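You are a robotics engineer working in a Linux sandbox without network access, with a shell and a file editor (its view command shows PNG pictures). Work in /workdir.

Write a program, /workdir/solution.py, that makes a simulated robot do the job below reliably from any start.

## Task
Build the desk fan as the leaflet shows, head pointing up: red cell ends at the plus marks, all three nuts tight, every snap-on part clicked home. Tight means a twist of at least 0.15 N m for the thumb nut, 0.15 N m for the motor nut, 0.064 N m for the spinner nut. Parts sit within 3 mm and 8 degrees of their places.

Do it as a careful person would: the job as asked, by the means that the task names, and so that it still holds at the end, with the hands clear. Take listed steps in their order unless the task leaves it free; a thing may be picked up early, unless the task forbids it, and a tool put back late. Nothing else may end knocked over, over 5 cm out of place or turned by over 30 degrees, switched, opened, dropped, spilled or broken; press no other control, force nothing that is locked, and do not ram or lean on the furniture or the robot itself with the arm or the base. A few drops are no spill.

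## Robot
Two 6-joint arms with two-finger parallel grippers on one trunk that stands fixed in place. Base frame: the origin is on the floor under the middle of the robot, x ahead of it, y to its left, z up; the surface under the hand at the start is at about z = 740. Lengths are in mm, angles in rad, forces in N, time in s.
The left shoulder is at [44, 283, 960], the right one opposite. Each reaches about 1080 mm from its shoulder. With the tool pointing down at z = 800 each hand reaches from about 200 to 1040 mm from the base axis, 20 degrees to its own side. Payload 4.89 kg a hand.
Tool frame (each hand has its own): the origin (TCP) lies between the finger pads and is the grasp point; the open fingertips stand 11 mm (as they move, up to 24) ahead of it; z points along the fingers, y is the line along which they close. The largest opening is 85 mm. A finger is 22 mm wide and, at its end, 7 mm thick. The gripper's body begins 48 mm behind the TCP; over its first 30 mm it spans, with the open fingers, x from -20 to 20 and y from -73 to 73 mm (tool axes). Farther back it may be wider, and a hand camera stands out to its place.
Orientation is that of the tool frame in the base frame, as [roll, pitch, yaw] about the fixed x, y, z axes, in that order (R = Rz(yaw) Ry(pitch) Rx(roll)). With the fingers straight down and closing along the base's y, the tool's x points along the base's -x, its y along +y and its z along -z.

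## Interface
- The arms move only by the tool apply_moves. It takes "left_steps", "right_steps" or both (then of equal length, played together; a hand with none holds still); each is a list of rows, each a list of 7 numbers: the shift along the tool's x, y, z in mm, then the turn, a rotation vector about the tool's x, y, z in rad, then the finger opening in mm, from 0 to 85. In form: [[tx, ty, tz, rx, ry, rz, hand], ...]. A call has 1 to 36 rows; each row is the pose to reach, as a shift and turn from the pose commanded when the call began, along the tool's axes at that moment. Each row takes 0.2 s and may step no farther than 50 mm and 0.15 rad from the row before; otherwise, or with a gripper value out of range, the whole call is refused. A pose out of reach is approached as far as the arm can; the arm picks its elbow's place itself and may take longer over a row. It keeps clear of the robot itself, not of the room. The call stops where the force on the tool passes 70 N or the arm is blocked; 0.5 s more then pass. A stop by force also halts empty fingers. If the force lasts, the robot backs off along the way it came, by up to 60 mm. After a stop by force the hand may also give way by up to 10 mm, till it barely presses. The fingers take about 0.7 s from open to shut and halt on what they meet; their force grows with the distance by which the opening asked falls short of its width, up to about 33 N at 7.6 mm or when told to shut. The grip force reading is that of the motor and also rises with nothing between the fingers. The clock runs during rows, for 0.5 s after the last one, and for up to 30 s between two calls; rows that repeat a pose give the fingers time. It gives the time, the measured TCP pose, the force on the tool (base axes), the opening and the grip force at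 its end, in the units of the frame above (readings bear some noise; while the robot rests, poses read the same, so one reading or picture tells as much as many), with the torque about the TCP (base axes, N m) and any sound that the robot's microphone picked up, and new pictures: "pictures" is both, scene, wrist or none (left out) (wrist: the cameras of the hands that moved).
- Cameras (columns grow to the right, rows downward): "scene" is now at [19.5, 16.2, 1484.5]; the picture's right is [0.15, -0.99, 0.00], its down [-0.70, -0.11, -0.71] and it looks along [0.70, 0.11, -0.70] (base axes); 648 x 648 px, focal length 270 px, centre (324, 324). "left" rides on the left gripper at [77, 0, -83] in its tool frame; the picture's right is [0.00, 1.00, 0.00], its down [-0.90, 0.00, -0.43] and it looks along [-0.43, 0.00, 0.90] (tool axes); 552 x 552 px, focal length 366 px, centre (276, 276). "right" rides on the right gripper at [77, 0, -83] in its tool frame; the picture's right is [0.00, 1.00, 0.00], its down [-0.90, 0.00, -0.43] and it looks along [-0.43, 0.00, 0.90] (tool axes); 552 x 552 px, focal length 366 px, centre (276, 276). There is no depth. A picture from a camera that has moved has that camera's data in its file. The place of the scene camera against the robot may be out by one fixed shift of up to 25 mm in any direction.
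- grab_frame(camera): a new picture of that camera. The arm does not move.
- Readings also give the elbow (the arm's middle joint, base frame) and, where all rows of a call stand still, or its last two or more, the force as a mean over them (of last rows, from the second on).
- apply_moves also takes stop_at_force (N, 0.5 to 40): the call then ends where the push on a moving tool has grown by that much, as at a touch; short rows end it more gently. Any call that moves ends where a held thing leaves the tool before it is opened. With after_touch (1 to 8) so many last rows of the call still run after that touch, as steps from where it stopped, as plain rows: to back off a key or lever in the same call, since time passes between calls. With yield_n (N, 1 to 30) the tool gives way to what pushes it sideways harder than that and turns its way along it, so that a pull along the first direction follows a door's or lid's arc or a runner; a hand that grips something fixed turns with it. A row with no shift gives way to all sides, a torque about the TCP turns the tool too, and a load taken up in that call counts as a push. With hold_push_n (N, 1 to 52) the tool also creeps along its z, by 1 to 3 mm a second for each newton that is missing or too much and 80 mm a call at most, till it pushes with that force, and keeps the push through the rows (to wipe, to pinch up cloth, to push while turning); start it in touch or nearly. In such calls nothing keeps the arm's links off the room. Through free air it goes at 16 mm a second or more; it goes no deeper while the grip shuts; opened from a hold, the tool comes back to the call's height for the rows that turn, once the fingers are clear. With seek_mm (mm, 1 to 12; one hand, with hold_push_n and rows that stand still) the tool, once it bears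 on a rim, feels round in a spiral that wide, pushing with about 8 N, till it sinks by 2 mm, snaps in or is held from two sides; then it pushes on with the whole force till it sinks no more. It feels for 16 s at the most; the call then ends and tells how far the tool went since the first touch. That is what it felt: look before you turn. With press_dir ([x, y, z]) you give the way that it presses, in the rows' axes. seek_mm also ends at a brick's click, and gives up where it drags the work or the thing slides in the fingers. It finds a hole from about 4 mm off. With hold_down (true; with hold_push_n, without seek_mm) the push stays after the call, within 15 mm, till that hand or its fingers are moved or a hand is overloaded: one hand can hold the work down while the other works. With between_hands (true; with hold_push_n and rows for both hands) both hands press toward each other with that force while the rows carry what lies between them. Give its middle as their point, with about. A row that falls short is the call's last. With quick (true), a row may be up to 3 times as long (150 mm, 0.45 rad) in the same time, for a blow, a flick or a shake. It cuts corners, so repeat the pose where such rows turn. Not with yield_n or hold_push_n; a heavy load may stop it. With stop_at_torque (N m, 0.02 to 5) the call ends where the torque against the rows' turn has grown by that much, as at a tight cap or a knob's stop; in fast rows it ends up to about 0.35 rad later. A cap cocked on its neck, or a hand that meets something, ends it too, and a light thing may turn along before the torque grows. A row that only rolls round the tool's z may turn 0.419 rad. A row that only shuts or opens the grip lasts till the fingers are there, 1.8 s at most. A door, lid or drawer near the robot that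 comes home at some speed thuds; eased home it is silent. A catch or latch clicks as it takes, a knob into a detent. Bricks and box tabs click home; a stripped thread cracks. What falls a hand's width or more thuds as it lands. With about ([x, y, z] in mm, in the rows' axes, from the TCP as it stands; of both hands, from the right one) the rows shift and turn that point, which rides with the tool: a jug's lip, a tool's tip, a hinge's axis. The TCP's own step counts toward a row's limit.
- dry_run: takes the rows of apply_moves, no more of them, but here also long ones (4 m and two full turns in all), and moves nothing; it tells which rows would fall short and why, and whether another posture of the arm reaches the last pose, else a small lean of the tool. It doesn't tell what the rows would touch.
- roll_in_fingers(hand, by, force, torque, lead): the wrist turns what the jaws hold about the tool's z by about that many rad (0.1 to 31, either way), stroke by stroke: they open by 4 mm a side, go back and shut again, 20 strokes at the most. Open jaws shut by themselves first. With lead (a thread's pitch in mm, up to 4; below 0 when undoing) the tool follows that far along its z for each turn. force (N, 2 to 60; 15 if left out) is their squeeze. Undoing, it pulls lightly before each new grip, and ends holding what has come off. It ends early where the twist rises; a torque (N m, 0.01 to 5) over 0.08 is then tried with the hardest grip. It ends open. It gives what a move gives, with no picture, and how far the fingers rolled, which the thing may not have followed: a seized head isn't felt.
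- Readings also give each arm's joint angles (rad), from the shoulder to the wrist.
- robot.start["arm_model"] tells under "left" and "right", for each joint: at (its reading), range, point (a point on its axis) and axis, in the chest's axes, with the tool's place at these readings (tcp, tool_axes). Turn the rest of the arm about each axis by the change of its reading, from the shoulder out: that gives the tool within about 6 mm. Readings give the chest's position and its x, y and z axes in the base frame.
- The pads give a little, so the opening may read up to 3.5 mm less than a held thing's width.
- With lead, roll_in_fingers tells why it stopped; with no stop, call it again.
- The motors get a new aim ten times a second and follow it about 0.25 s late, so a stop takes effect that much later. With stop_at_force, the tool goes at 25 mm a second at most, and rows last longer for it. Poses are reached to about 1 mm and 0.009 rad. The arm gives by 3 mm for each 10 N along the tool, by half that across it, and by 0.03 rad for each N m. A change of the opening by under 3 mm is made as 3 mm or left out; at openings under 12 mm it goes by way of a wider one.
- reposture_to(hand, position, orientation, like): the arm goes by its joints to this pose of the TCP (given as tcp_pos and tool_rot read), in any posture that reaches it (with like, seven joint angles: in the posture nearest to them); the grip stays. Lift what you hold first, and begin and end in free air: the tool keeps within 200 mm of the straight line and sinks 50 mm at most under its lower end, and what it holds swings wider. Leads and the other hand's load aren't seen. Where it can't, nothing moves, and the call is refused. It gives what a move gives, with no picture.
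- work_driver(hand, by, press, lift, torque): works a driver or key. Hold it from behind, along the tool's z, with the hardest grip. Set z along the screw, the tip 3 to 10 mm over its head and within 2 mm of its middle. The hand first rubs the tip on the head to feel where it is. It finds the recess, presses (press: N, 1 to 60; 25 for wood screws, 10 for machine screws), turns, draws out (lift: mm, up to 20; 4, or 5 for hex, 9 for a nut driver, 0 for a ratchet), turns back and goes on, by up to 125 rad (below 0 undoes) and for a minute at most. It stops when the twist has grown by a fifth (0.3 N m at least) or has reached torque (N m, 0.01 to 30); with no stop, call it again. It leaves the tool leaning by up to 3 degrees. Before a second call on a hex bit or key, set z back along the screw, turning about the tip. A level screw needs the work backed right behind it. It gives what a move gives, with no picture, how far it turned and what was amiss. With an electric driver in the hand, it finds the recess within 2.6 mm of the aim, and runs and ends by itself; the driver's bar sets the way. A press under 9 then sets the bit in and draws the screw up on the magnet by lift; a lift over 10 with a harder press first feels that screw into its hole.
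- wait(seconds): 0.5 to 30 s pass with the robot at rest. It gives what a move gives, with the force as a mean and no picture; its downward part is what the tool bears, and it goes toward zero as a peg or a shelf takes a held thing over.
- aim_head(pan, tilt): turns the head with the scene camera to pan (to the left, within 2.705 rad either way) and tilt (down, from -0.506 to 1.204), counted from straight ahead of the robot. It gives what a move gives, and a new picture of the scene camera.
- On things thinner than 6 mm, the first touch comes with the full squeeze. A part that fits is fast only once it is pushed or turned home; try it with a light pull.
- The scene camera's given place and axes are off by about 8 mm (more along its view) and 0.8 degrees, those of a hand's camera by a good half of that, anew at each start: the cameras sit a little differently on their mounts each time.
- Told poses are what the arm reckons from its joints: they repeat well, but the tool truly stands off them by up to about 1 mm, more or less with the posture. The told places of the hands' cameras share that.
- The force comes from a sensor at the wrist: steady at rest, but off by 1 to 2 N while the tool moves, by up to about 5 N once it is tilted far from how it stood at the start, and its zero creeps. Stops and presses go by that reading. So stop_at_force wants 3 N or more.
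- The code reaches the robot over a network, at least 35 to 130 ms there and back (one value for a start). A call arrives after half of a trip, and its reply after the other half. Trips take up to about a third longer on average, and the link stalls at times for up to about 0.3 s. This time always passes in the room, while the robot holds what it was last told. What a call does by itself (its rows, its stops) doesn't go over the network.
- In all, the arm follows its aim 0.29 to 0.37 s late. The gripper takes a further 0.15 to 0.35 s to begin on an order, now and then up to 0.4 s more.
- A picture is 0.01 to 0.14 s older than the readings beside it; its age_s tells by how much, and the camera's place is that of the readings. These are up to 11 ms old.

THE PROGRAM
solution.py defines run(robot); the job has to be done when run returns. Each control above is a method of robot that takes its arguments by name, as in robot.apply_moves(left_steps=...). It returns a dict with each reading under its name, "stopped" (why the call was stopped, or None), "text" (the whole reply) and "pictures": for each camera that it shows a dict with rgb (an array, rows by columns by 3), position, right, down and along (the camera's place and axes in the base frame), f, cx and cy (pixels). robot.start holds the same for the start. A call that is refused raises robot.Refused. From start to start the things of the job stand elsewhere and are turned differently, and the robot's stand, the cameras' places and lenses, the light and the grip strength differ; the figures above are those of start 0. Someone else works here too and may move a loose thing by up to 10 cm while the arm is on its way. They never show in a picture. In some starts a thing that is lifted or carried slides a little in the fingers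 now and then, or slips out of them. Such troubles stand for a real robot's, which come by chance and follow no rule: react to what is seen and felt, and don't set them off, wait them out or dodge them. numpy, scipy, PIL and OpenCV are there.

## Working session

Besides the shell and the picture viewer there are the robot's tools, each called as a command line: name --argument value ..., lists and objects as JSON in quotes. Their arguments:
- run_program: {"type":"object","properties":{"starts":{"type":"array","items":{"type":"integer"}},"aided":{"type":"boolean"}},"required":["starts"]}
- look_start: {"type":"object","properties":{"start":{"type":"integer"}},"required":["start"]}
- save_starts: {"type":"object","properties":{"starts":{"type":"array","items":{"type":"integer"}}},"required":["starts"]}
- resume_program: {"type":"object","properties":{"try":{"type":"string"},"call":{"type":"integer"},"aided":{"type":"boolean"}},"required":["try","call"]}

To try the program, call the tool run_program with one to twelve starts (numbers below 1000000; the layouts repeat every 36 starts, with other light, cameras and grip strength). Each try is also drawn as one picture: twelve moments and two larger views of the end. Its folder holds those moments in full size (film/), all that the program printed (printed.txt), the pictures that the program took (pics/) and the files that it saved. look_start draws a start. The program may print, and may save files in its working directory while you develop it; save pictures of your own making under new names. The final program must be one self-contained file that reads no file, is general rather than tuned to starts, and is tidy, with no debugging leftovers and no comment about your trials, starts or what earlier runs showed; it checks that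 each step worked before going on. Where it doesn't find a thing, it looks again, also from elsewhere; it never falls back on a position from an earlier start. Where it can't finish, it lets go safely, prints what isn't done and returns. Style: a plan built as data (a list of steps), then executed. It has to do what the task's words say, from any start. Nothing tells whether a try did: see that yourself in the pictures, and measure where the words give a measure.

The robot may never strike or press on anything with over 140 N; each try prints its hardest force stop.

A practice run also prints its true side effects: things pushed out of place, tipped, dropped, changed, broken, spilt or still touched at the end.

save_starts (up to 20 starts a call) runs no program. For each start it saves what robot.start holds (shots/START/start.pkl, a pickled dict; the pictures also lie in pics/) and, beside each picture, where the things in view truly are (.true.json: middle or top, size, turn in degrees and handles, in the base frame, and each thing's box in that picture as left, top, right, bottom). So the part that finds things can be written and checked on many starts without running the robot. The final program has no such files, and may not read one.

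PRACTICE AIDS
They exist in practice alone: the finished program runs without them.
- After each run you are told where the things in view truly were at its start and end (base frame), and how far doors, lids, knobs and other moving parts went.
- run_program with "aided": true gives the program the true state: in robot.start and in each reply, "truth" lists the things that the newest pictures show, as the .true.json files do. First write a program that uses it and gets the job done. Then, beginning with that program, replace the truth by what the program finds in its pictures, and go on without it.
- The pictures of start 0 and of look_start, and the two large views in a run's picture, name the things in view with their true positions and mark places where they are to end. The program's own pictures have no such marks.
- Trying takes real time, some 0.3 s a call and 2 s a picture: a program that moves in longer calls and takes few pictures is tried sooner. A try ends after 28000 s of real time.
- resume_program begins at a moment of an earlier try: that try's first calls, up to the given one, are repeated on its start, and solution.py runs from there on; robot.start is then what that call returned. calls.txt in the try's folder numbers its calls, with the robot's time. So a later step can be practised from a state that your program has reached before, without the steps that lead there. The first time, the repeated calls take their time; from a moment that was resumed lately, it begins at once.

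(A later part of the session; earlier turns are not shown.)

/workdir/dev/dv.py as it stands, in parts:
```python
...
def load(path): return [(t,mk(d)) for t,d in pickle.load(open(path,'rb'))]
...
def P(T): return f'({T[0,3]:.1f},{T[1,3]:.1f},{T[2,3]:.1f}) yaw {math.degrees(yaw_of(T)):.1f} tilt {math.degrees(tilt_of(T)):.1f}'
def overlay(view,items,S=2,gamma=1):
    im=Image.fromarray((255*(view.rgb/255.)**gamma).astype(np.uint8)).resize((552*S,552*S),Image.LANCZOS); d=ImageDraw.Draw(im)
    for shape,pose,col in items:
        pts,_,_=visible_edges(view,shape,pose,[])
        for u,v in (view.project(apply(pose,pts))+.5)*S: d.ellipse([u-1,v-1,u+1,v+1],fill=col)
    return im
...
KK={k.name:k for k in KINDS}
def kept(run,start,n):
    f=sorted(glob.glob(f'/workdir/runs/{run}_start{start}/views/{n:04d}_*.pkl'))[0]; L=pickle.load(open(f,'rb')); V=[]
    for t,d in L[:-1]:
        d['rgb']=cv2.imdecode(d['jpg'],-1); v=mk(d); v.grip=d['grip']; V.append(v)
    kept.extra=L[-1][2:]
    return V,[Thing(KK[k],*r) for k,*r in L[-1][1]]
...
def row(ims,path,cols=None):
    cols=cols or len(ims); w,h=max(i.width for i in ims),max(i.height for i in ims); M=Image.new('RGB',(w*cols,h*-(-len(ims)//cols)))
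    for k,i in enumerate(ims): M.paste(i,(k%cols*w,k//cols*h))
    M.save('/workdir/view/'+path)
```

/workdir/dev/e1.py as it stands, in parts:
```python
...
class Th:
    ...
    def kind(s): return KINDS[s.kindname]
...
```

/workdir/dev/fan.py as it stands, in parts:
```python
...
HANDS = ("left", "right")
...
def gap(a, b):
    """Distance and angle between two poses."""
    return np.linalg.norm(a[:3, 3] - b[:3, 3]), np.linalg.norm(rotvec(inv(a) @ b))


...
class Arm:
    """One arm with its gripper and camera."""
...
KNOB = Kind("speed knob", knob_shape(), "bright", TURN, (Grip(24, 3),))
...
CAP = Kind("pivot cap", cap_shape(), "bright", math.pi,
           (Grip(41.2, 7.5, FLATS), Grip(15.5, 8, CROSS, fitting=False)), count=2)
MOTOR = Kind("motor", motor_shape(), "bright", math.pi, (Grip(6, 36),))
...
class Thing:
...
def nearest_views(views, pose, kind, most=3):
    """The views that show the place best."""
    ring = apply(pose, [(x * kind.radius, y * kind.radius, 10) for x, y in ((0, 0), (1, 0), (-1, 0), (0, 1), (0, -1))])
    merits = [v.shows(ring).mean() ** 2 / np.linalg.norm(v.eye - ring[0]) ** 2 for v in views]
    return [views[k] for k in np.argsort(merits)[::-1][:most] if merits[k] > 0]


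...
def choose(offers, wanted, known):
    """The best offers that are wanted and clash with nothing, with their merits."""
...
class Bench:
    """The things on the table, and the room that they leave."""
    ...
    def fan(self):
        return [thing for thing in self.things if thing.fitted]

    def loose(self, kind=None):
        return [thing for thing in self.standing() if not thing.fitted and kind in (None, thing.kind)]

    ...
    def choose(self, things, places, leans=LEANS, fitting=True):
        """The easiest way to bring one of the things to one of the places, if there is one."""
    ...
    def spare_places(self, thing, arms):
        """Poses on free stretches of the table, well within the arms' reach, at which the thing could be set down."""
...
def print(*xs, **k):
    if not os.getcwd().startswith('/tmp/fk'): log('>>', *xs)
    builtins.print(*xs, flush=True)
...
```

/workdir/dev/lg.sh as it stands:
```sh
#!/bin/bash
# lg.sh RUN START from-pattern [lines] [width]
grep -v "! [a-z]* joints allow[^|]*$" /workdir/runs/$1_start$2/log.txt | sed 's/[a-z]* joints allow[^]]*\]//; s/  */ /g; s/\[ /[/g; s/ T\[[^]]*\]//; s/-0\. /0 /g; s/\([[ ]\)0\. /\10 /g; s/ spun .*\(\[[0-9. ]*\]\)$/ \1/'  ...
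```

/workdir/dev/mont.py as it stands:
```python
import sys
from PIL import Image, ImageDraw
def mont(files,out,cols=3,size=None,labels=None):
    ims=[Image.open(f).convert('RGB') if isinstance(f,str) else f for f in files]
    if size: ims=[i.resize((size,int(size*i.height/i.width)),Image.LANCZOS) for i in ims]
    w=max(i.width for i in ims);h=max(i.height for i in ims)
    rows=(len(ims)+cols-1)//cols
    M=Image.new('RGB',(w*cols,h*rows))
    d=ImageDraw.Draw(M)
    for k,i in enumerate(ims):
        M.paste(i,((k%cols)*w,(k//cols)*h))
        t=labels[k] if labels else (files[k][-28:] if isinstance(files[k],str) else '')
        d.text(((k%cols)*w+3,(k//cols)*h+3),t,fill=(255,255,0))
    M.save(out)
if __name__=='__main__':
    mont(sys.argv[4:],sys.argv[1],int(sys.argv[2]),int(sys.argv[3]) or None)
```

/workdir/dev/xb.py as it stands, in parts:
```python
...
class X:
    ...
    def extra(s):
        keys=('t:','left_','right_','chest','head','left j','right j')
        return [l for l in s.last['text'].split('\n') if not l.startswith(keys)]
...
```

View /workdir/view/a.png

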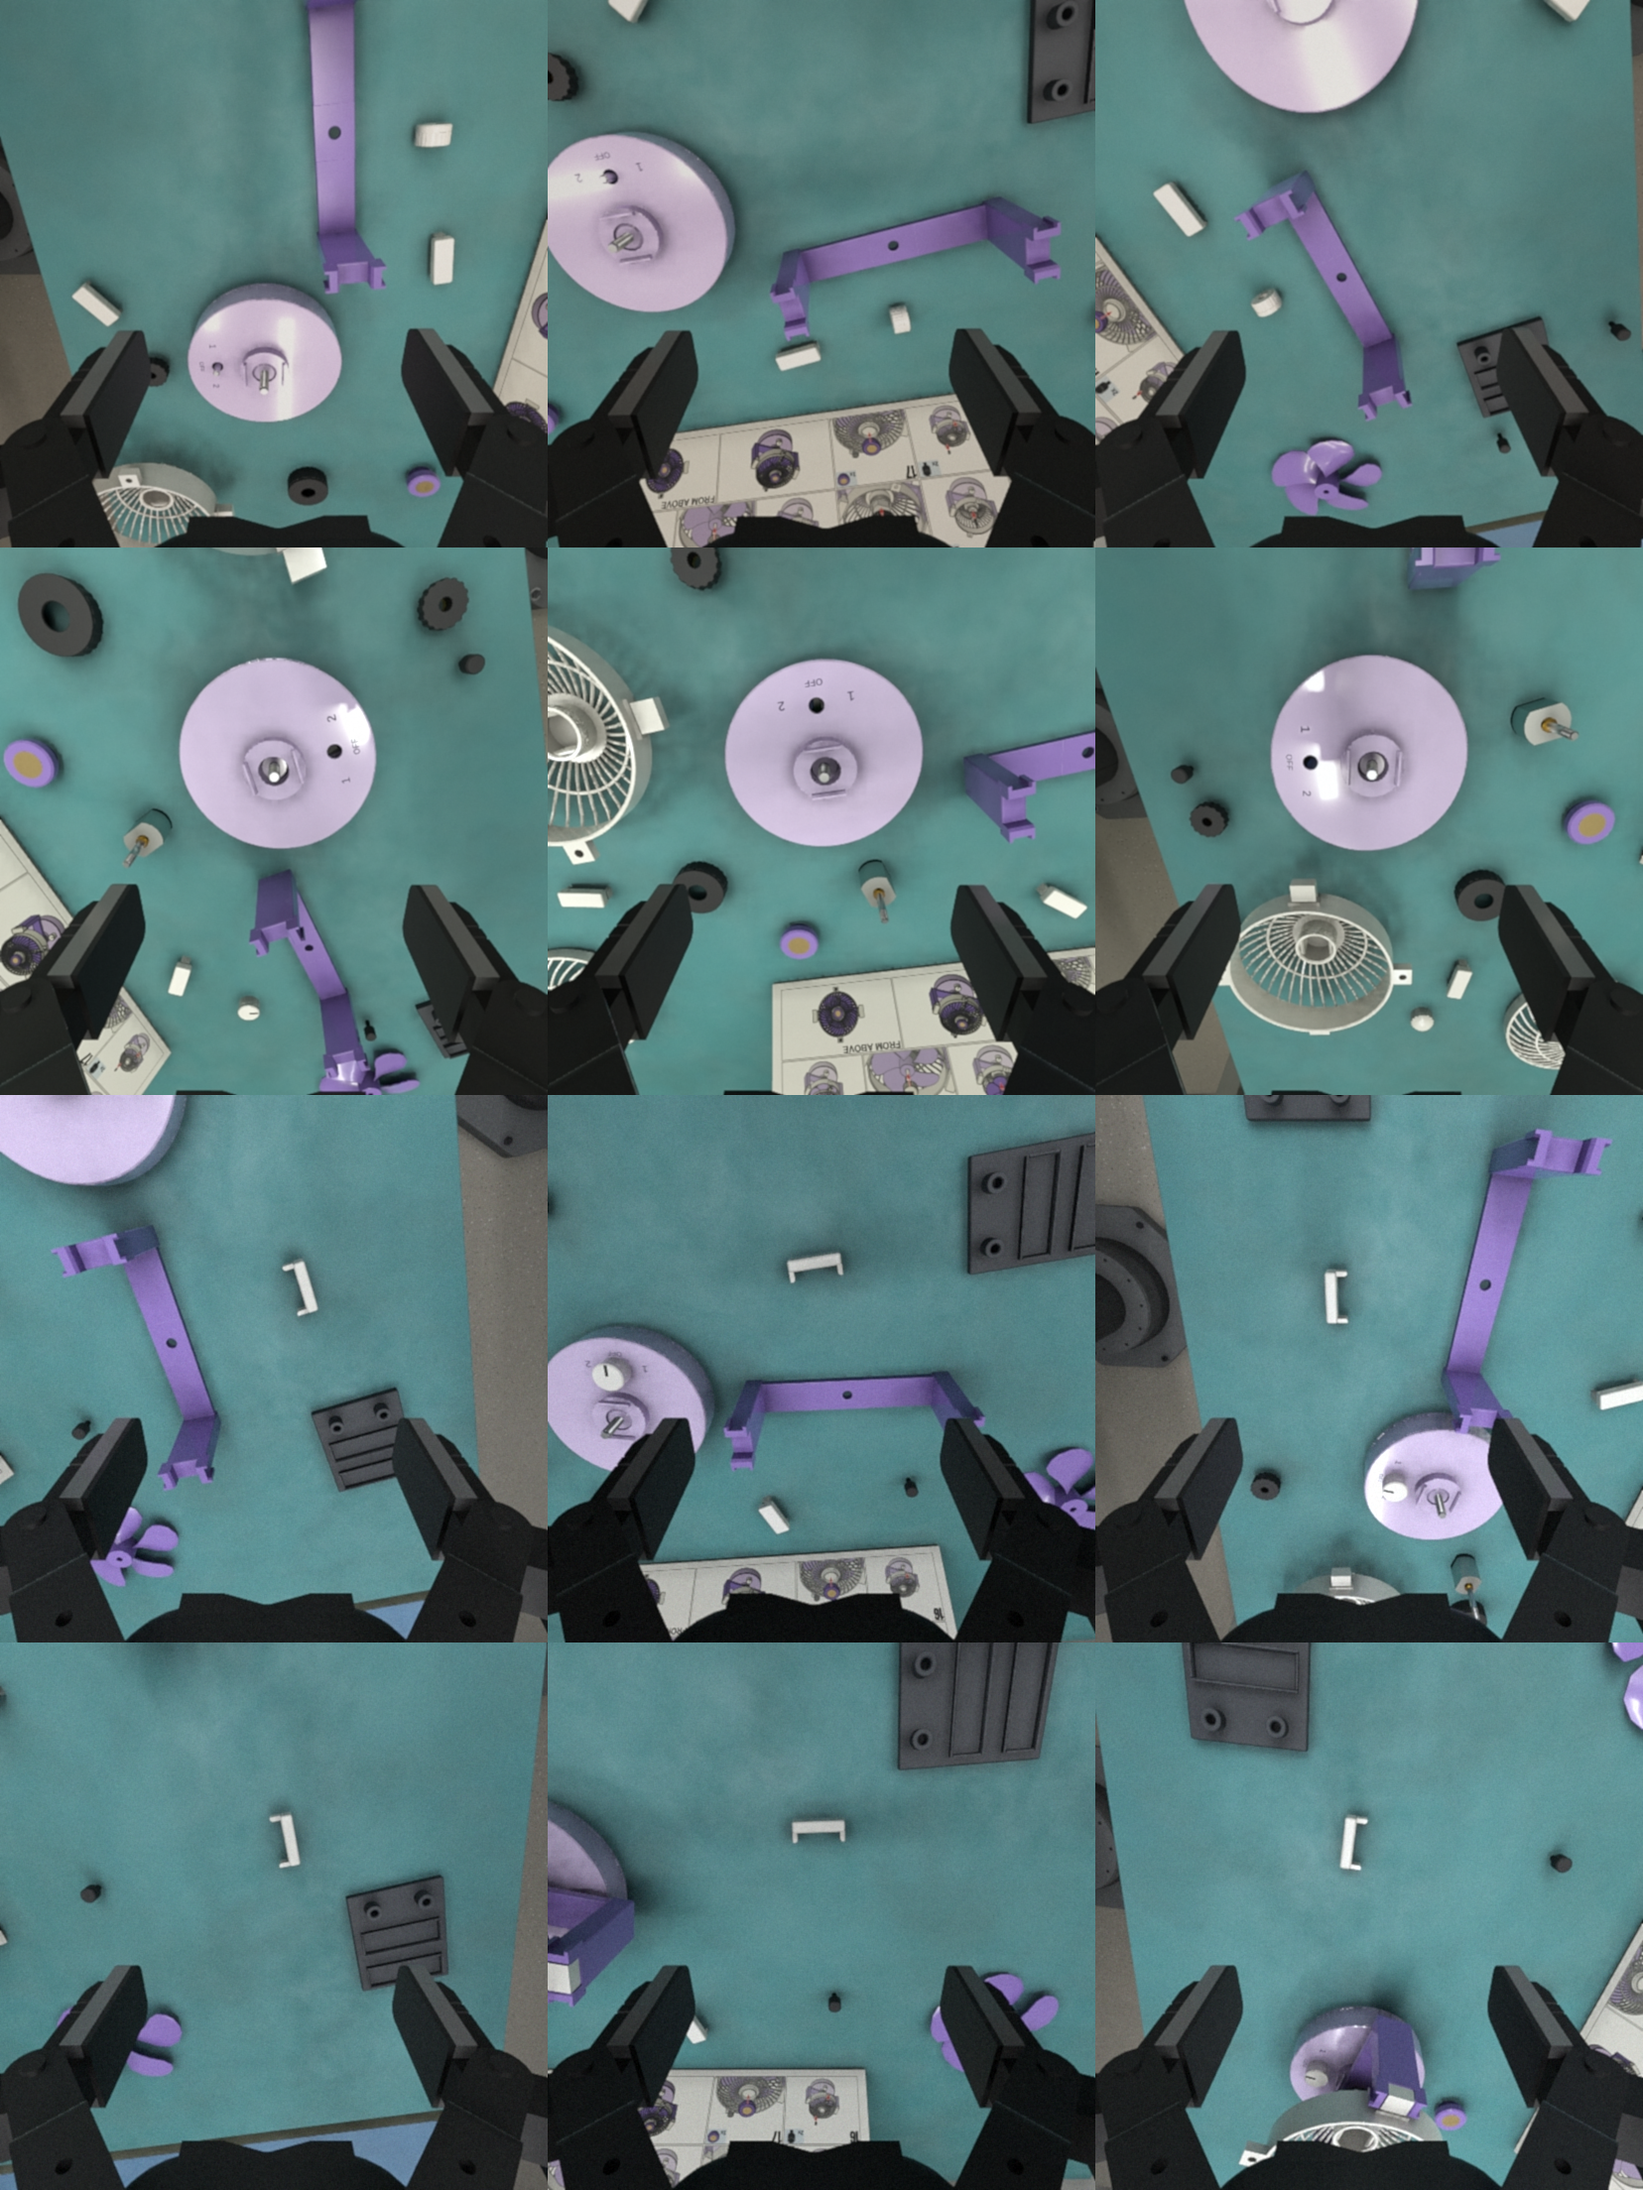

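```bash
cd /workdir && dev/lg.sh 014 13 "== speed board" 30 170; echo ....; dev/lg.sh 014 18 "== speed board" 16 170; echo ....; dev/lg.sh 014 1 "== speed knob" 18 170;  echo ....; dev/lg.sh 014 9 "== speed knob" 18 170; echo ....; dev/lg.sh 014 13 "== second pivot" 12 170
```

```text
== speed board @160 t=342 cpu=38 mem=274 03:49
 [160] take left speed board(918.7,215.8,739.1 y16.7 t0.0) cost 2.8 taking 1.5 lean 0 w 6
 [169] gripped 5.90 off [-0.23 0 0.2 ] open 1.47 F[0.3 -0.4 0.9]
 [170] grip speed board [-0.04 0.42 0.01] r[0 0.1 -1.1] s0.83/34 TRUE[0.5 -0.8 -0.8] t0/0 y-2
 [174] load speed board [0.21 -0.07 -1.09] r[-0.1 -0.1 0.4] s0.58/34 | wide [0.6 -0.28 -2.96] r[0 -2. 0.2] s0.73/31 TRUE[-0.3 -0.9 0 ] t0/0 y-2
 [174] seat base(765.5,30.6,739.3 y-102.9 t0.0) [0.25 0.11 0.14] r[0 0. -0.] s0.64/231
 [176] touch [-0.05 -0.4 5.11] F[0 -0.5 1. ]
 [177] pushed [-0.05 -0.4 5.01] F[-1.9 0.1 6.5]
>> The speed board does not go in yet.
 [181] load speed board [0.28 0.05 -1.03] r[0 -0.1 0.2] s0.62/34 | wide [-0.97 -0.57 1.69] r[0 0 0.2] s0.80/31 TRUE[-0.7 -0.6 1.2] t0/0 y-1
 [181] seat base(765.7,30.7,739.4 y-102.9 t0.0) [-0.07 0.11 0.06] r[0 0 -0.] s0.62/230
 [183] touch [-0.6 -0.2 5.17] F[0.5 -0.2 0 ]
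 [184] pushed [-0.4 -0.4 3.37] F[-0.7 -0.1 4.6]
>> The speed board does not go in yet.
 [188] load speed board [-0.04 -0.29 0.35] r[0 -0.1 0 ] s0.51/31 | wide [-0.04 -0.33 0.35] r[0 -0.9 -0.1] s0.72/31 TRUE[-1.2 -0.7 2.1] t0/0 y-1
 [188] seat base(765.6,30.8,739.5 y-102.9 t0.0) [0.27 -0.53 0 ] r[0 0. 0.2] s0.69/234
 [190] touch [-0.01 -0.04 5.83] F[-0.1 -0.1 1.5]
 [191] pushed [0.09 -0.14 5.73] F[-1.1 0.5 5.1]
>> The speed board does not go in yet.
 [195] load speed board [0.3 0.04 0.13] r[0 -0.1 -0.1] s0.68/32 | wide [-0.53 -0.5 2.62] r[0.1 1.5 -0.3] s0.83/31 TRUE[-1.1 0.2 1.2] t0/0 y-0
 [195] seat base(765.9,30.3,739.5 y-102.7 t0.0) [-0.22 -0.17 0.02] r[0 0 0.1] s0.71/231
 [197] touch [-0.04 0.21 4.08] F[0.6 -0.2 0.4]
 [198] pushed [0.06 0.01 2.68] F[-0.8 0.2 5.7]
 [199] press 12 [0.26 -0.09 2.58] F[-3.1 1.1 12.7]
 [200] ! heard: snap
 [200] press 20 [-0.14 -0.09 1.78] F[-5.4 3.2 19.1]
 [209] fan base(765.7,30.1,739.5 y-102.7 t0.0) [0.26 -0.27 -0.07] r[0 0 0.3] s0.61/2323 [1.22 1.24]
 [209] check speed board (0.1,-0.0,-0.2 y-1.0 t0.4) 0.73 330 0.61 TRUE[0.1 0.1 1. ] z768 t0
== deck @209 t=444 cpu=41 mem=274 03:51
 [216] fan base(766.0,29.9,739.5 y-102.4 t0.0) [0.75 -0.72 0.07] r[0 0 -0.] s0.83/2383 [1.64 1.63]
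....
== speed board @150 t=312 cpu=36 mem=275 03:48
 [150] take left speed board(962.2,439.5,740.7 y5.0 t0.0) cost 3.7 taking 2.4 lean 0 w 6
 [159] gripped 5.90 off [-0.77 0 -0.37] open 2.31 F[0 0.2 0.9]
 [160] grip speed board [0.27 -0.46 0.21] r[0 0.1 0.4] s0.82/34 TRUE[0.2 0.6 0 ] t0/0 y-0
 [164] load speed board [0.08 0.21 -0.28] r[0 0 -0.1] s0.52/31 | wide [6.57 0.04 3.6 ] r[-0.1 -3.9 0.1] s0.77/32 TRUE[1.1 0.5 0.2] t0/0 y-5
 [164] seat base(791.8,69.0,741.1 y-90.7 t0.0) [-0.02 -0.12 -0.09] r[0 0 0.] s0.83/259
 [166] touch [-0.52 -0.65 3.3 ] F[0.4 0.1 0.2]
 [167] pushed [-0.42 -0.65 3.3 ] F[-1.3 0.6 6. ]
>> The speed board does not go in yet.
 [171] load speed board [0.21 -0.01 -0.5 ] r[0.1 -0.1 -0.1] s0.62/31 | wide [5.58 0.22 3.35] r[0 7. 0.1] s0.79/31 TRUE[0.4 0.5 0.7] t0/0 y-6
 [171] seat base(791.8,68.9,741.0 y-90.7 t0.0) [0 0.18 0.11] r[0 0 -0.] s0.77/247
 [173] touch [0.62 0.11 3.9 ] F[-0.2 0.5 1.1]
 [174] pushed [1.02 0.01 3.9 ] F[-1.3 1.2 6.3]
>> The speed board does not go in yet.
 [178] load speed board [0.02 0.18 -0.07] r[0 0 0.1] s0.69/30 | wide [-3.04 -0.12 1.21] r[0 -3.3 -0.1] s0.64/28 TRUE[-0.2 0 1.3] t0/0 y-6
 [178] seat base(791.8,69.0,741.1 y-90.7 t0.0) [0.1 -0.15 -0.06] r[0 0 0.1] s0.77/249
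....
== speed knob @188 t=387 cpu=38 mem=281 03:49
 [188] take left speed knob(840.4,534.5,740.6 y81.8 t0.0) cost 4.2 taking 1.2 lean 0 w 24
 [197] gripped 23.60 off [0.44 0 -0.12] open 1.16 F[-0.3 -0.6 1.2]
 [198] grip speed knob [-0.09 0.24 -0.14] r[0 0 0.2] s0.76/79 TRUE[0.2 -0.5 0 ] t0/0 y0
 [203] load speed knob [0.03 -0.49 -0.09] r[0 -0.1 -0.1] s0.94/62 | wide [-0.36 -0.5 0.24] r[0 -0.7 -0.1] s0.94/62 TRUE[0.6 -0.7 -0.5] t0/0 y0
 [203] seat base(638.4,186.9,741.3 y-85.9 t0.0) [0.5 0.15 0.16] r[0 0 0.] s0.79/209
 [205] touch [0.64 0.02 7.39] F[-0.1 -0.3 0.6]
 [206] pushed [0.24 -0.08 6.89] F[-1.9 -0.3 5.2]
>> The speed knob does not go in yet.
 [210] load speed knob [0.11 0.12 0.35] r[0 -0.1 -0.2] s0.95/62 | wide [0.25 0.12 0.15] r[0 -0.2 -0.2] s0.95/62 TRUE[0.8 0.2 0.5] t0/0 y1
 [210] seat base(638.9,187.1,741.5 y-85.9 t0.0) [0.1 0.01 0.06] r[0 0 0.] s0.84/206
 [212] touch [-0.17 0.65 5.78] F[0 -0.6 1. ]
 [213] pushed [-0.17 0.55 0.48] F[-2. -0.3 6. ]
 [214] press 12 [-0.07 0.35 0.38] F[-3.1 0.3 10.8]
 [215] ! heard: snap
 [215] press 20 [-0.27 0.15 -0.82] F[-8.1 0.9 21.1]
 [224] fan base(639.0,187.1,741.5 y-85.8 t0.0) [-0.3 -0.1 -0.12] r[0 0 -0.1] s0.73/1124 [1.58 1.58]
 [224] check speed knob (-0.1,-0.2,-0.4 y0.7 t0.4) 0.86 330 0.81 TRUE[0.4 0 0.2] z781 t0
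....
== speed knob @188 t=378 cpu=39 mem=280 03:50
 [188] take left speed knob(947.9,392.5,740.2 y-27.9 t0.0) cost 3.9 taking 1.4 lean 0 w 24
 [197] gripped 23.60 off [0.26 0 0.14] open 1.44 F[0.3 0.2 -0.1]
 [198] grip speed knob [-0.26 -0.05 -0.18] r[-0.1 0 0.2] s0.95/78 TRUE[-0.1 0.1 0.7] t0/0 y-0
 [202] load speed knob [-0.26 0.13 0.32] r[0 0.2 -0.1] s0.88/76 | wide [-0.44 0.12 0.73] r[0 0.6 0 ] s0.88/76 TRUE[-0.8 -0.2 1.1] t0/0 y0
 [202] seat base(712.0,138.1,740.0 y-90.3 t0.0) [0.12 0.11 0.12] r[0 0. -0.] s0.50/172
 [204] touch [0.06 -0.54 7.13] F[0.2 0.8 0.1]
 [205] pushed [0.06 -0.04 3.83] F[0.4 0.7 -0.1]
>> The speed knob does not go in yet.
 [209] load speed knob [-0.28 -0.29 0.15] r[0 0.2 0 ] s0.90/77 | wide [-0.81 -0.28 0.84] r[0 0.1 0 ] s0.89/77 TRUE[-0.4 -0.4 0.5] t0/0 y-1
 [209] seat base(712.1,138.2,740.2 y-90.3 t0.0) [-0.23 -0.12 0.18] r[0 0 0.] s0.53/170
 [211] touch [0.17 -0.38 1. ] F[0 0.1 0.5]
 [212] press 12 [0.67 -0.38 0.7 ] F[-3. 1.5 13.3]
 [213] ! heard: snap
 [213] press 20 [0.27 0.02 -0.1 ] F[-5.1 2.5 19.8]
 [222] fan base(711.9,138.1,740.3 y-90.3 t0.0) [0.04 0.08 -0.12] r[0 0 -0.1] s0.70/1077 [1.49 1.48]
 [222] check speed knob (-0.1,0.2,-0.3 y0.1 t0.2) 0.82 330 0.78 TRUE[0 -0.2 0.1] z781 t0
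== far parts fetched @222 t=446 cpu=41 mem=280 03:51
....
== second pivot cap @560 t=1231 cpu=90 mem=274 04:04
 [560] take left pivot cap(926.1,131.7,739.8 y110.2 t0.0) cost 5.3 taking 2.2 lean 10 w 41.2
 [564] missing ['pivot cap']
>> second pivot cap: the pivot cap is no longer where it was.
== second pivot cap @565 t=1245 cpu=93 mem=274 04:05
 [596] missing ['pivot cap']
 [628] missing []
>> second pivot cap: no hand can take the pivot cap.
== second pivot cap @629 t=1346 cpu=105 mem=274 04:06
>> second pivot cap: no hand can take the pivot cap.
== second pivot cap @630 t=1350 cpu=107 mem=274 04:06
>> second pivot cap: no hand can take the pivot cap.
```

```bash
cd /workdir && cat dev/t8.py; grep -h " touch \| take " runs/014_start*/log.txt | awk '/ take /{k=$4" "$5; sub(/\(.*/,"",k); first=1; next} first{gsub(/[][]/," "); print k, "|", $3,$4,$5; first=0}' | sort | awk -F'|' '{split($2,a," "); s[$1]=s[$1]" "sprintf("%.1f",a[3])} END{for(k in s) print k, s[k]}' | sort
```

```text
# true in-hand change between grip and load views
from dv import *
import fan
run=sys.argv[1]
for s in sys.argv[2:]:
    fs=sorted(glob.glob(f'/workdir/runs/{run}_start{s}/views/*_load_*.pkl')+glob.glob(f'/workdir/runs/{run}_start{s}/views/*_grip_*.pkl')); out=[]; first=None; tot=0
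    for f in fs:
        n=int(f.split('/')[-1][:4]); tag=f.split('/')[-1][5:9]; name=f.split(tag+'_')[1][:-4].replace('_',' '); k=KK[name]
        L=pickle.load(open(f,'rb'))[-1]; fan.DEVS['truth']=L[2]; pose,grip=L[3]
        t,c=fan.true_of(k,pose@grip)
        if not t: out.append(f'{n} {name} no truth'); continue
        p=apply(inv(pose),t['centre']); yaw=wrap(math.radians(t['yaw'])-yaw_of(pose))
        if tag=='grip': first=(p,yaw,t['tilt'],n); prev=first; tot+=1; lean=math.degrees(tilt_of(pose@DOWN)); continue
        d=p-prev[0]; dy=math.degrees(wrap(yaw-prev[1]))
        if np.abs(d).max()>1.6 or abs(dy)>2.5 or (abs(t['tilt']-prev[2])>1 and name!='cell'):
            out.append(f"{n}(+{n-first[3]}) {name}: d{d.round(1)} yaw{dy:.0f} tilt{prev[2]}->{t['tilt']} lean{lean:.0f}")
        prev=(p,yaw,t['tilt'])
    print(s,tot,'lifts:',' | '.join(out).replace('  ',' '))
ballast   -0.3 -0.0 -0.4 -0.2 -0.3 -0.2 -0.0 0.0 -0.0 -0.4 -0.3 0.1
cell   0.3 0.5 -1.1 0.3 0.2 1.1 2.1 -0.4 -0.1 0.5 1.8 0.7 2.2 0.0 -0.6 -0.4 0.6 1.8 0.5 2.7 0.6 2.2 2.7 0.2
deck   1.6 1.4 1.8 1.4 1.7 1.7 1.8 0.6 2.1 1.7 13.3
domed guard   -0.5 1.0 0.2 -0.1 -0.1 -0.3
hub plug   1.6 1.9 1.5 2.6 1.8 1.8
motor   0.7 -0.7 0.1 -0.1 -0.0 -0.2
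motor guard   -0.3 0.1 -0.9 -0.4 -0.6 1.1 5.7 -0.4 -0.3
motor nut   4.5 4.6 4.6 4.2 4.9 5.0
pivot cap   7.4 6.3 1.3 0.5 1.4 1.4 1.4 1.1 0.5 9.0 7.5 0.9 0.0 7.0 1.4 1.2 1.1 0.5 1.0
push pin   -1.6 -1.5 -1.1 -1.2 -1.0 -1.7 2.7 2.6 2.1 -1.4 -1.0 -1.3
rotor   -0.1 -0.4 0.1 0.1 0.1 -0.1
speed board   1.4 1.3 5.1 0.7 1.2 1.1 0.9 -0.2 2.5 3.3 2.0 0.9 0.7
speed knob   6.9 9.3 2.1 7.1 1.6 7.2 0.4 7.4 0.9 0.1
spinner nut   6.3 6.7 6.4 6.3 6.1 6.3
thumb nut   5.8 7.1 7.0 6.9 7.7 7.0 7.0 8.5 12.8
yoke   0.2 0.4 -0.5 -0.3 0.2 0.5 2.9 0.1 3.1
```

```bash
cd /workdir && cat > dev/tmp.py <<'E'
from dv import *
def tr(name): return [(t['centre'],t['yaw'],t['tilt']) for t in kept.extra[0] if t['name']==name]
for n in (413,417,423,427,434,441,448,462,478,502):
    try: V,T=kept('014',1,n); print(n,tr('round fan base'),tr('fan yoke'),tr('motor guard'),tr('pivot cap'))
    except Exception as e: print(n,e)
ims=[]
for f in sorted(glob.glob('/workdir/runs/014_start13/views/05[5-9]*')+glob.glob('/workdir/runs/014_start13/views/06*'))[:6]:
    n=int(f.split('/')[-1][:4]); V,T=kept('014',13,n); print(f[-26:],tr('pivot cap'),[P(t.pose) for t in T if t.kind is CAP])
    if 'at_' in f: ims+=[Image.fromarray(v.rgb) for v in V]
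st=pickle.load(open('/workdir/runs/014_start13/states/0629.pkl','rb')); print([(k,P(p)) for k,p,*_ in st['things'] if k in('pivot cap','leaflet')])
st=pickle.load(open(sorted(glob.glob('/workdir/runs/014_start17/states/*.pkl'))[-1],'rb')); print([(k,P(p)) for k,p,f,*_ in st['things'] if not f and p[0,3]>850])
V,T=kept('014',17,int(sorted(glob.glob('/workdir/runs/014_start17/views/*survey*'))[0].split('/')[-1][:4])); ims+=[Image.fromarray(V[k].rgb) for k in (3,)]
V,T=kept('014',11,209); ims+=[Image.fromarray(V[0].rgb)]
V,T=kept('014',11,205); ims+=[Image.fromarray(V[0].rgb)]
V,T=kept('014',11,619); ims+=[overlay(V[0],[(MOTOR.shape,V[0].grip,'red')],1)]
row(ims,'a.png',3)
E
cd dev && python3 tmp.py
```

```text
413 [([639.0, 186.0, 772.0], -87.0, 0)] [([640.0, 186.0, 823.0], -87.0, 0)] [([639.0, 186.0, 845.0], -87.0, 0)] [([644.0, 100.0, 866.0], 93.0, 0), ([786.0, 147.0, 748.0], -121.0, 0)]
417 [([639.0, 186.0, 772.0], -87.0, 0)] [([640.0, 186.0, 823.0], -87.0, 0)] [([639.0, 186.0, 845.0], -87.0, 0)] [([644.0, 100.0, 866.0], 93.0, 0), ([786.0, 147.0, 748.0], -121.0, 0)]
423 [([639.0, 188.0, 772.0], -85.0, 0)] [([639.0, 187.0, 823.0], -85.0, 0)] [([634.0, 187.0, 850.0], -85.0, 23)] [([656.0, 103.0, 867.0], 95.0, 15), ([785.0, 148.0, 749.0], -120.0, 0)]
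427 [([639.0, 188.0, 772.0], -85.0, 0)] [([639.0, 187.0, 823.0], -85.0, 0)] [([634.0, 187.0, 850.0], -85.0, 23)] [([656.0, 103.0, 867.0], 95.0, 15), ([634.0, 272.0, 882.0], 94.0, 0)]
434 [([639.0, 188.0, 772.0], -85.0, 0)] [([639.0, 187.0, 823.0], -85.0, 0)] [([635.0, 187.0, 850.0], -85.0, 18)] [([656.0, 103.0, 867.0], 95.0, 15), ([635.0, 273.0, 884.0], 94.0, 1)]
441 [([639.0, 188.0, 772.0], -85.0, 0)] [([639.0, 187.0, 823.0], -85.0, 0)] [([635.0, 187.0, 850.0], -85.0, 18)] [([656.0, 103.0, 867.0], 95.0, 15), ([634.0, 272.0, 883.0], 94.0, 1)]
448 [([639.0, 188.0, 772.0], -85.0, 0)] [([639.0, 187.0, 823.0], -85.0, 0)] [([639.0, 188.0, 845.0], -85.0, 0)] [([657.0, 103.0, 867.0], 95.0, 15), ([634.0, 273.0, 884.0], 93.0, 1)]
462 [([639.0, 188.0, 772.0], -85.0, 0)] [([639.0, 187.0, 823.0], -85.0, 0)] [([639.0, 188.0, 845.0], -85.0, 0)] [([657.0, 103.0, 867.0], 95.0, 15), ([634.0, 275.0, 883.0], 94.0, 1)]
478 [([639.0, 188.0, 772.0], -85.0, 0)] [([639.0, 187.0, 823.0], -85.0, 0)] [([639.0, 188.0, 845.0], -85.0, 0)] [([657.0, 103.0, 867.0], 95.0, 15), ([618.0, -9.0, 748.0], 149.0, 0)]
502 [([639.0, 188.0, 772.0], -85.0, 0)] [([639.0, 187.0, 823.0], -85.0, 0)] [([639.0, 188.0, 845.0], -85.0, 0)] [([657.0, 103.0, 867.0], 95.0, 15), ([632.0, 273.0, 866.0], 95.0, 0)]
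ws/0550_load_pivot_cap.pkl [([787.0, 113.0, 882.0], -103.0, 1), ([730.0, 269.0, 748.0], -179.0, 90)] ['(926.1,131.8,739.8) yaw 110.1 tilt 0.0', '(926.1,131.7,739.8) yaw 110.2 tilt 0.0']
start13/views/0560_fan.pkl [([788.0, 113.0, 866.0], -103.0, 0), ([730.0, 269.0, 748.0], -179.0, 90)] ['(787.5,113.2,856.3) yaw 76.9 tilt 0.4', '(926.1,131.7,739.8) yaw 110.2 tilt 0.0']
iews/0564_at_pivot_cap.pkl [([788.0, 113.0, 866.0], -103.0, 0), ([730.0, 269.0, 748.0], -179.0, 90)] ['(787.1,113.2,857.3) yaw 77.2 tilt 0.0', '(926.1,131.7,739.8) yaw 110.2 tilt 0.0']
rt13/views/0596_survey.pkl [([788.0, 113.0, 866.0], -103.0, 0), ([730.0, 269.0, 748.0], -179.0, 90)] ['(787.1,113.2,857.3) yaw 77.2 tilt 0.0']
rt13/views/0628_survey.pkl [([788.0, 113.0, 866.0], -103.0, 0), ([730.0, 269.0, 748.0], -179.0, 90)] ['(787.1,113.2,857.3) yaw 77.2 tilt 0.0']
[('leaflet', '(997.5,107.5,740.0) yaw 0.0 tilt 0.0'), ('pivot cap', '(787.1,113.2,857.3) yaw 77.2 tilt 0.0'), ('pivot cap', '(990.3,-344.4,740.2) yaw 30.2 tilt 0.0')]
[('leaflet', '(1025.0,42.5,740.0) yaw 0.0 tilt 0.0'), ('rotor', '(999.7,569.3,739.8) yaw 48.8 tilt 0.1'), ('motor nut', '(869.8,3.9,739.2) yaw 0.0 tilt 0.0'), ('pivot cap', '(887.7,187.3,739.5) yaw 143.4 tilt 0.0'), ('pivot cap', '(964.4,115.1,738.8) yaw 150.5 tilt 0.0'), ('spinner nut', '(1088.9,331.2,739.8) yaw 0.0 tilt 0.0'), ('motor', '(907.3,79.2,738.6) yaw 45.8 tilt 0.1'), ('hub plug', '(960.0,-50.0,739.6) yaw -0.0 tilt 0.0')]Traceback (most recent call last):
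  File "/workdir/dev/tmp.py", line 15, in <module>
    V,T=kept('014',11,619); ims+=[overlay(V[0],[(MOTOR.shape,V[0].grip,'red')],1)]
                                  ~~~~~~~^^^^^^^^^^^^^^^^^^^^^^^^^^^^^^^^^^^^^^^^
  File "/workdir/dev/dv.py", line 22, in overlay
    pts,_,_=visible_edges(view,shape,pose,[])
            ~~~~~~~~~~~~~^^^^^^^^^^^^^^^^^^^^
  File "/workdir/dev/fan.py", line 597, in visible_edges
    eye = apply(inv(pose), view.eye)
                ~~~^^^^^^
  File "/workdir/dev/fan.py", line 50, in inv
    return frame(-pose[:3, :3].T @ pose[:3, 3], pose[:3, :3].T)
                  ~~~~^^^^^^^^
TypeError: 'NoneType' object is not subscriptable
```

View /workdir/view/a.png

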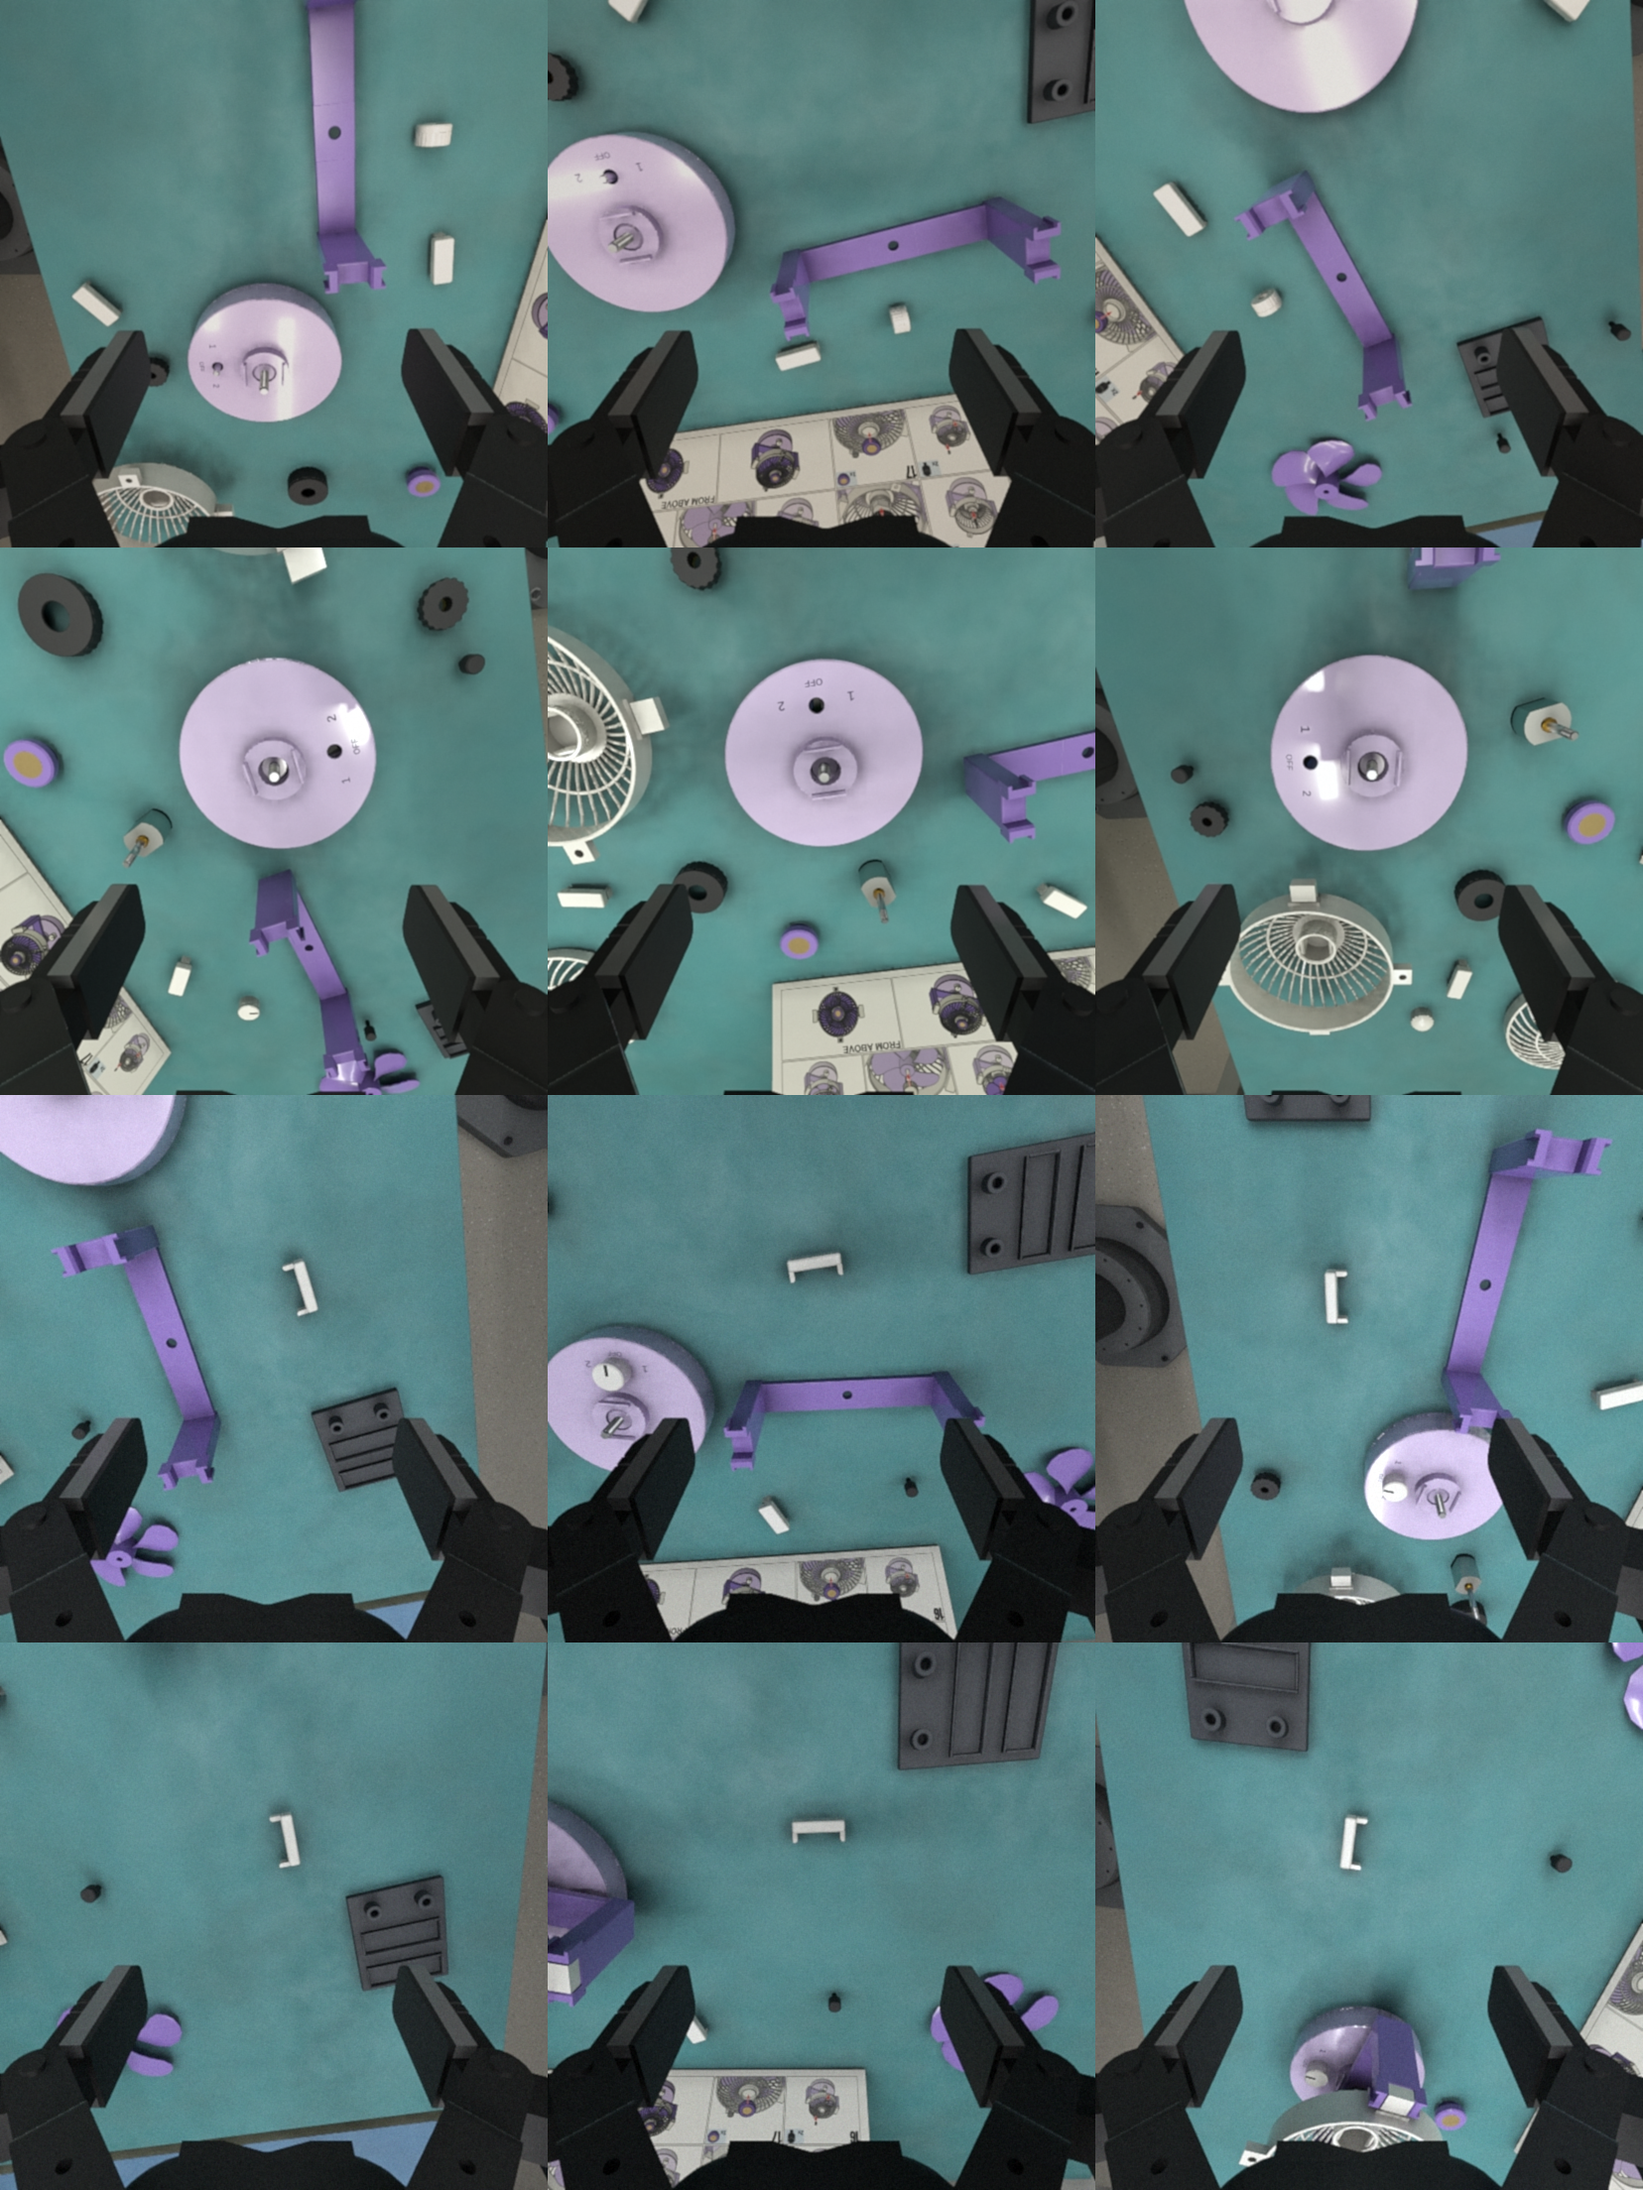

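```bash
cd /workdir && cat >> dev/dv.py <<'E'
class FakeLink:
    def __init__(s):
        s.reply={}
        for h,y in (('left',480),('right',-480)): s.reply.update({h+'_tcp_pos':[380,y,1020],h+'_tool_rot':[math.pi,0,math.pi],h+'_gripper_width':85})
def bench_of(run,start,n=None,things=None):
    fs=sorted(glob.glob(f'/workdir/runs/{run}_start{start}/states/*.pkl')); f=fs[-1] if n is None else [f for f in fs if int(f[-8:-4])<=n][-1]
    st=pickle.load(open(f,'rb')); L=FakeLink(); b=Bench([Arm(L,h) for h in HANDS],things if things is not None else [Thing(KK[k],*r) for k,*r in st['things']]); b.places,b.inland=st['places'],st['inland']; return b
E
cat > dev/tmp.py <<'E'
from dv import *
b=bench_of('014',17); k=b.loose(KNOB)[0]; print(P(k.pose),[(t.kind.name,P(t.pose)) for t in b.things if gap(t.pose,k.pose)[0]<140])
print([ (t.kind.name,P(t.pose)) for t in b.fan()])
c=b.choose([k],b.spare_places(k,b.arms),fitting=False); print(c and (c.cost,c.taking))
ims=[]
V,T=kept('014',17,int(sorted(glob.glob('/workdir/runs/014_start17/views/*survey*'))[0].split('/')[-1][:4])); v=nearest_views(V,k.pose,KNOB)[0]; ims+=[overlay(v,[(KNOB.shape,k.pose,'red')],1)]
V,T=kept('014',11,205); ims+=[Image.fromarray(V[0].rgb)]
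V,T=kept('014',11,209); ims+=[Image.fromarray(V[0].rgb)]
V,T=kept('014',11,619); ims+=[overlay(V[0],[(MOTOR.shape,kept.extra[1][1],'red')],1)]
row(ims,'a.png',2)
E
cd dev && python3 tmp.py
```

```text
(777.6,-84.2,739.9) yaw -64.3 tilt 0.0 [('motor guard', '(704.9,-93.3,739.0) yaw -85.6 tilt 0.0'), ('motor nut', '(869.8,3.9,739.2) yaw 0.0 tilt 0.0'), ('speed knob', '(777.6,-84.2,739.9) yaw -64.3 tilt 0.0')]
[('deck', '(760.7,127.4,765.3) yaw -96.4 tilt 0.0'), ('base', '(760.8,127.5,739.8) yaw -96.8 tilt 0.0'), ('speed board', '(718.1,132.6,751.9) yaw -96.7 tilt 0.0'), ('ballast', '(802.4,122.2,745.6) yaw 8.0 tilt 0.0'), ('cell', '(756.5,90.9,745.6) yaw -7.0 tilt 0.0'), ('cell', '(765.5,164.0,745.6) yaw -6.9 tilt 0.0')]
None
```

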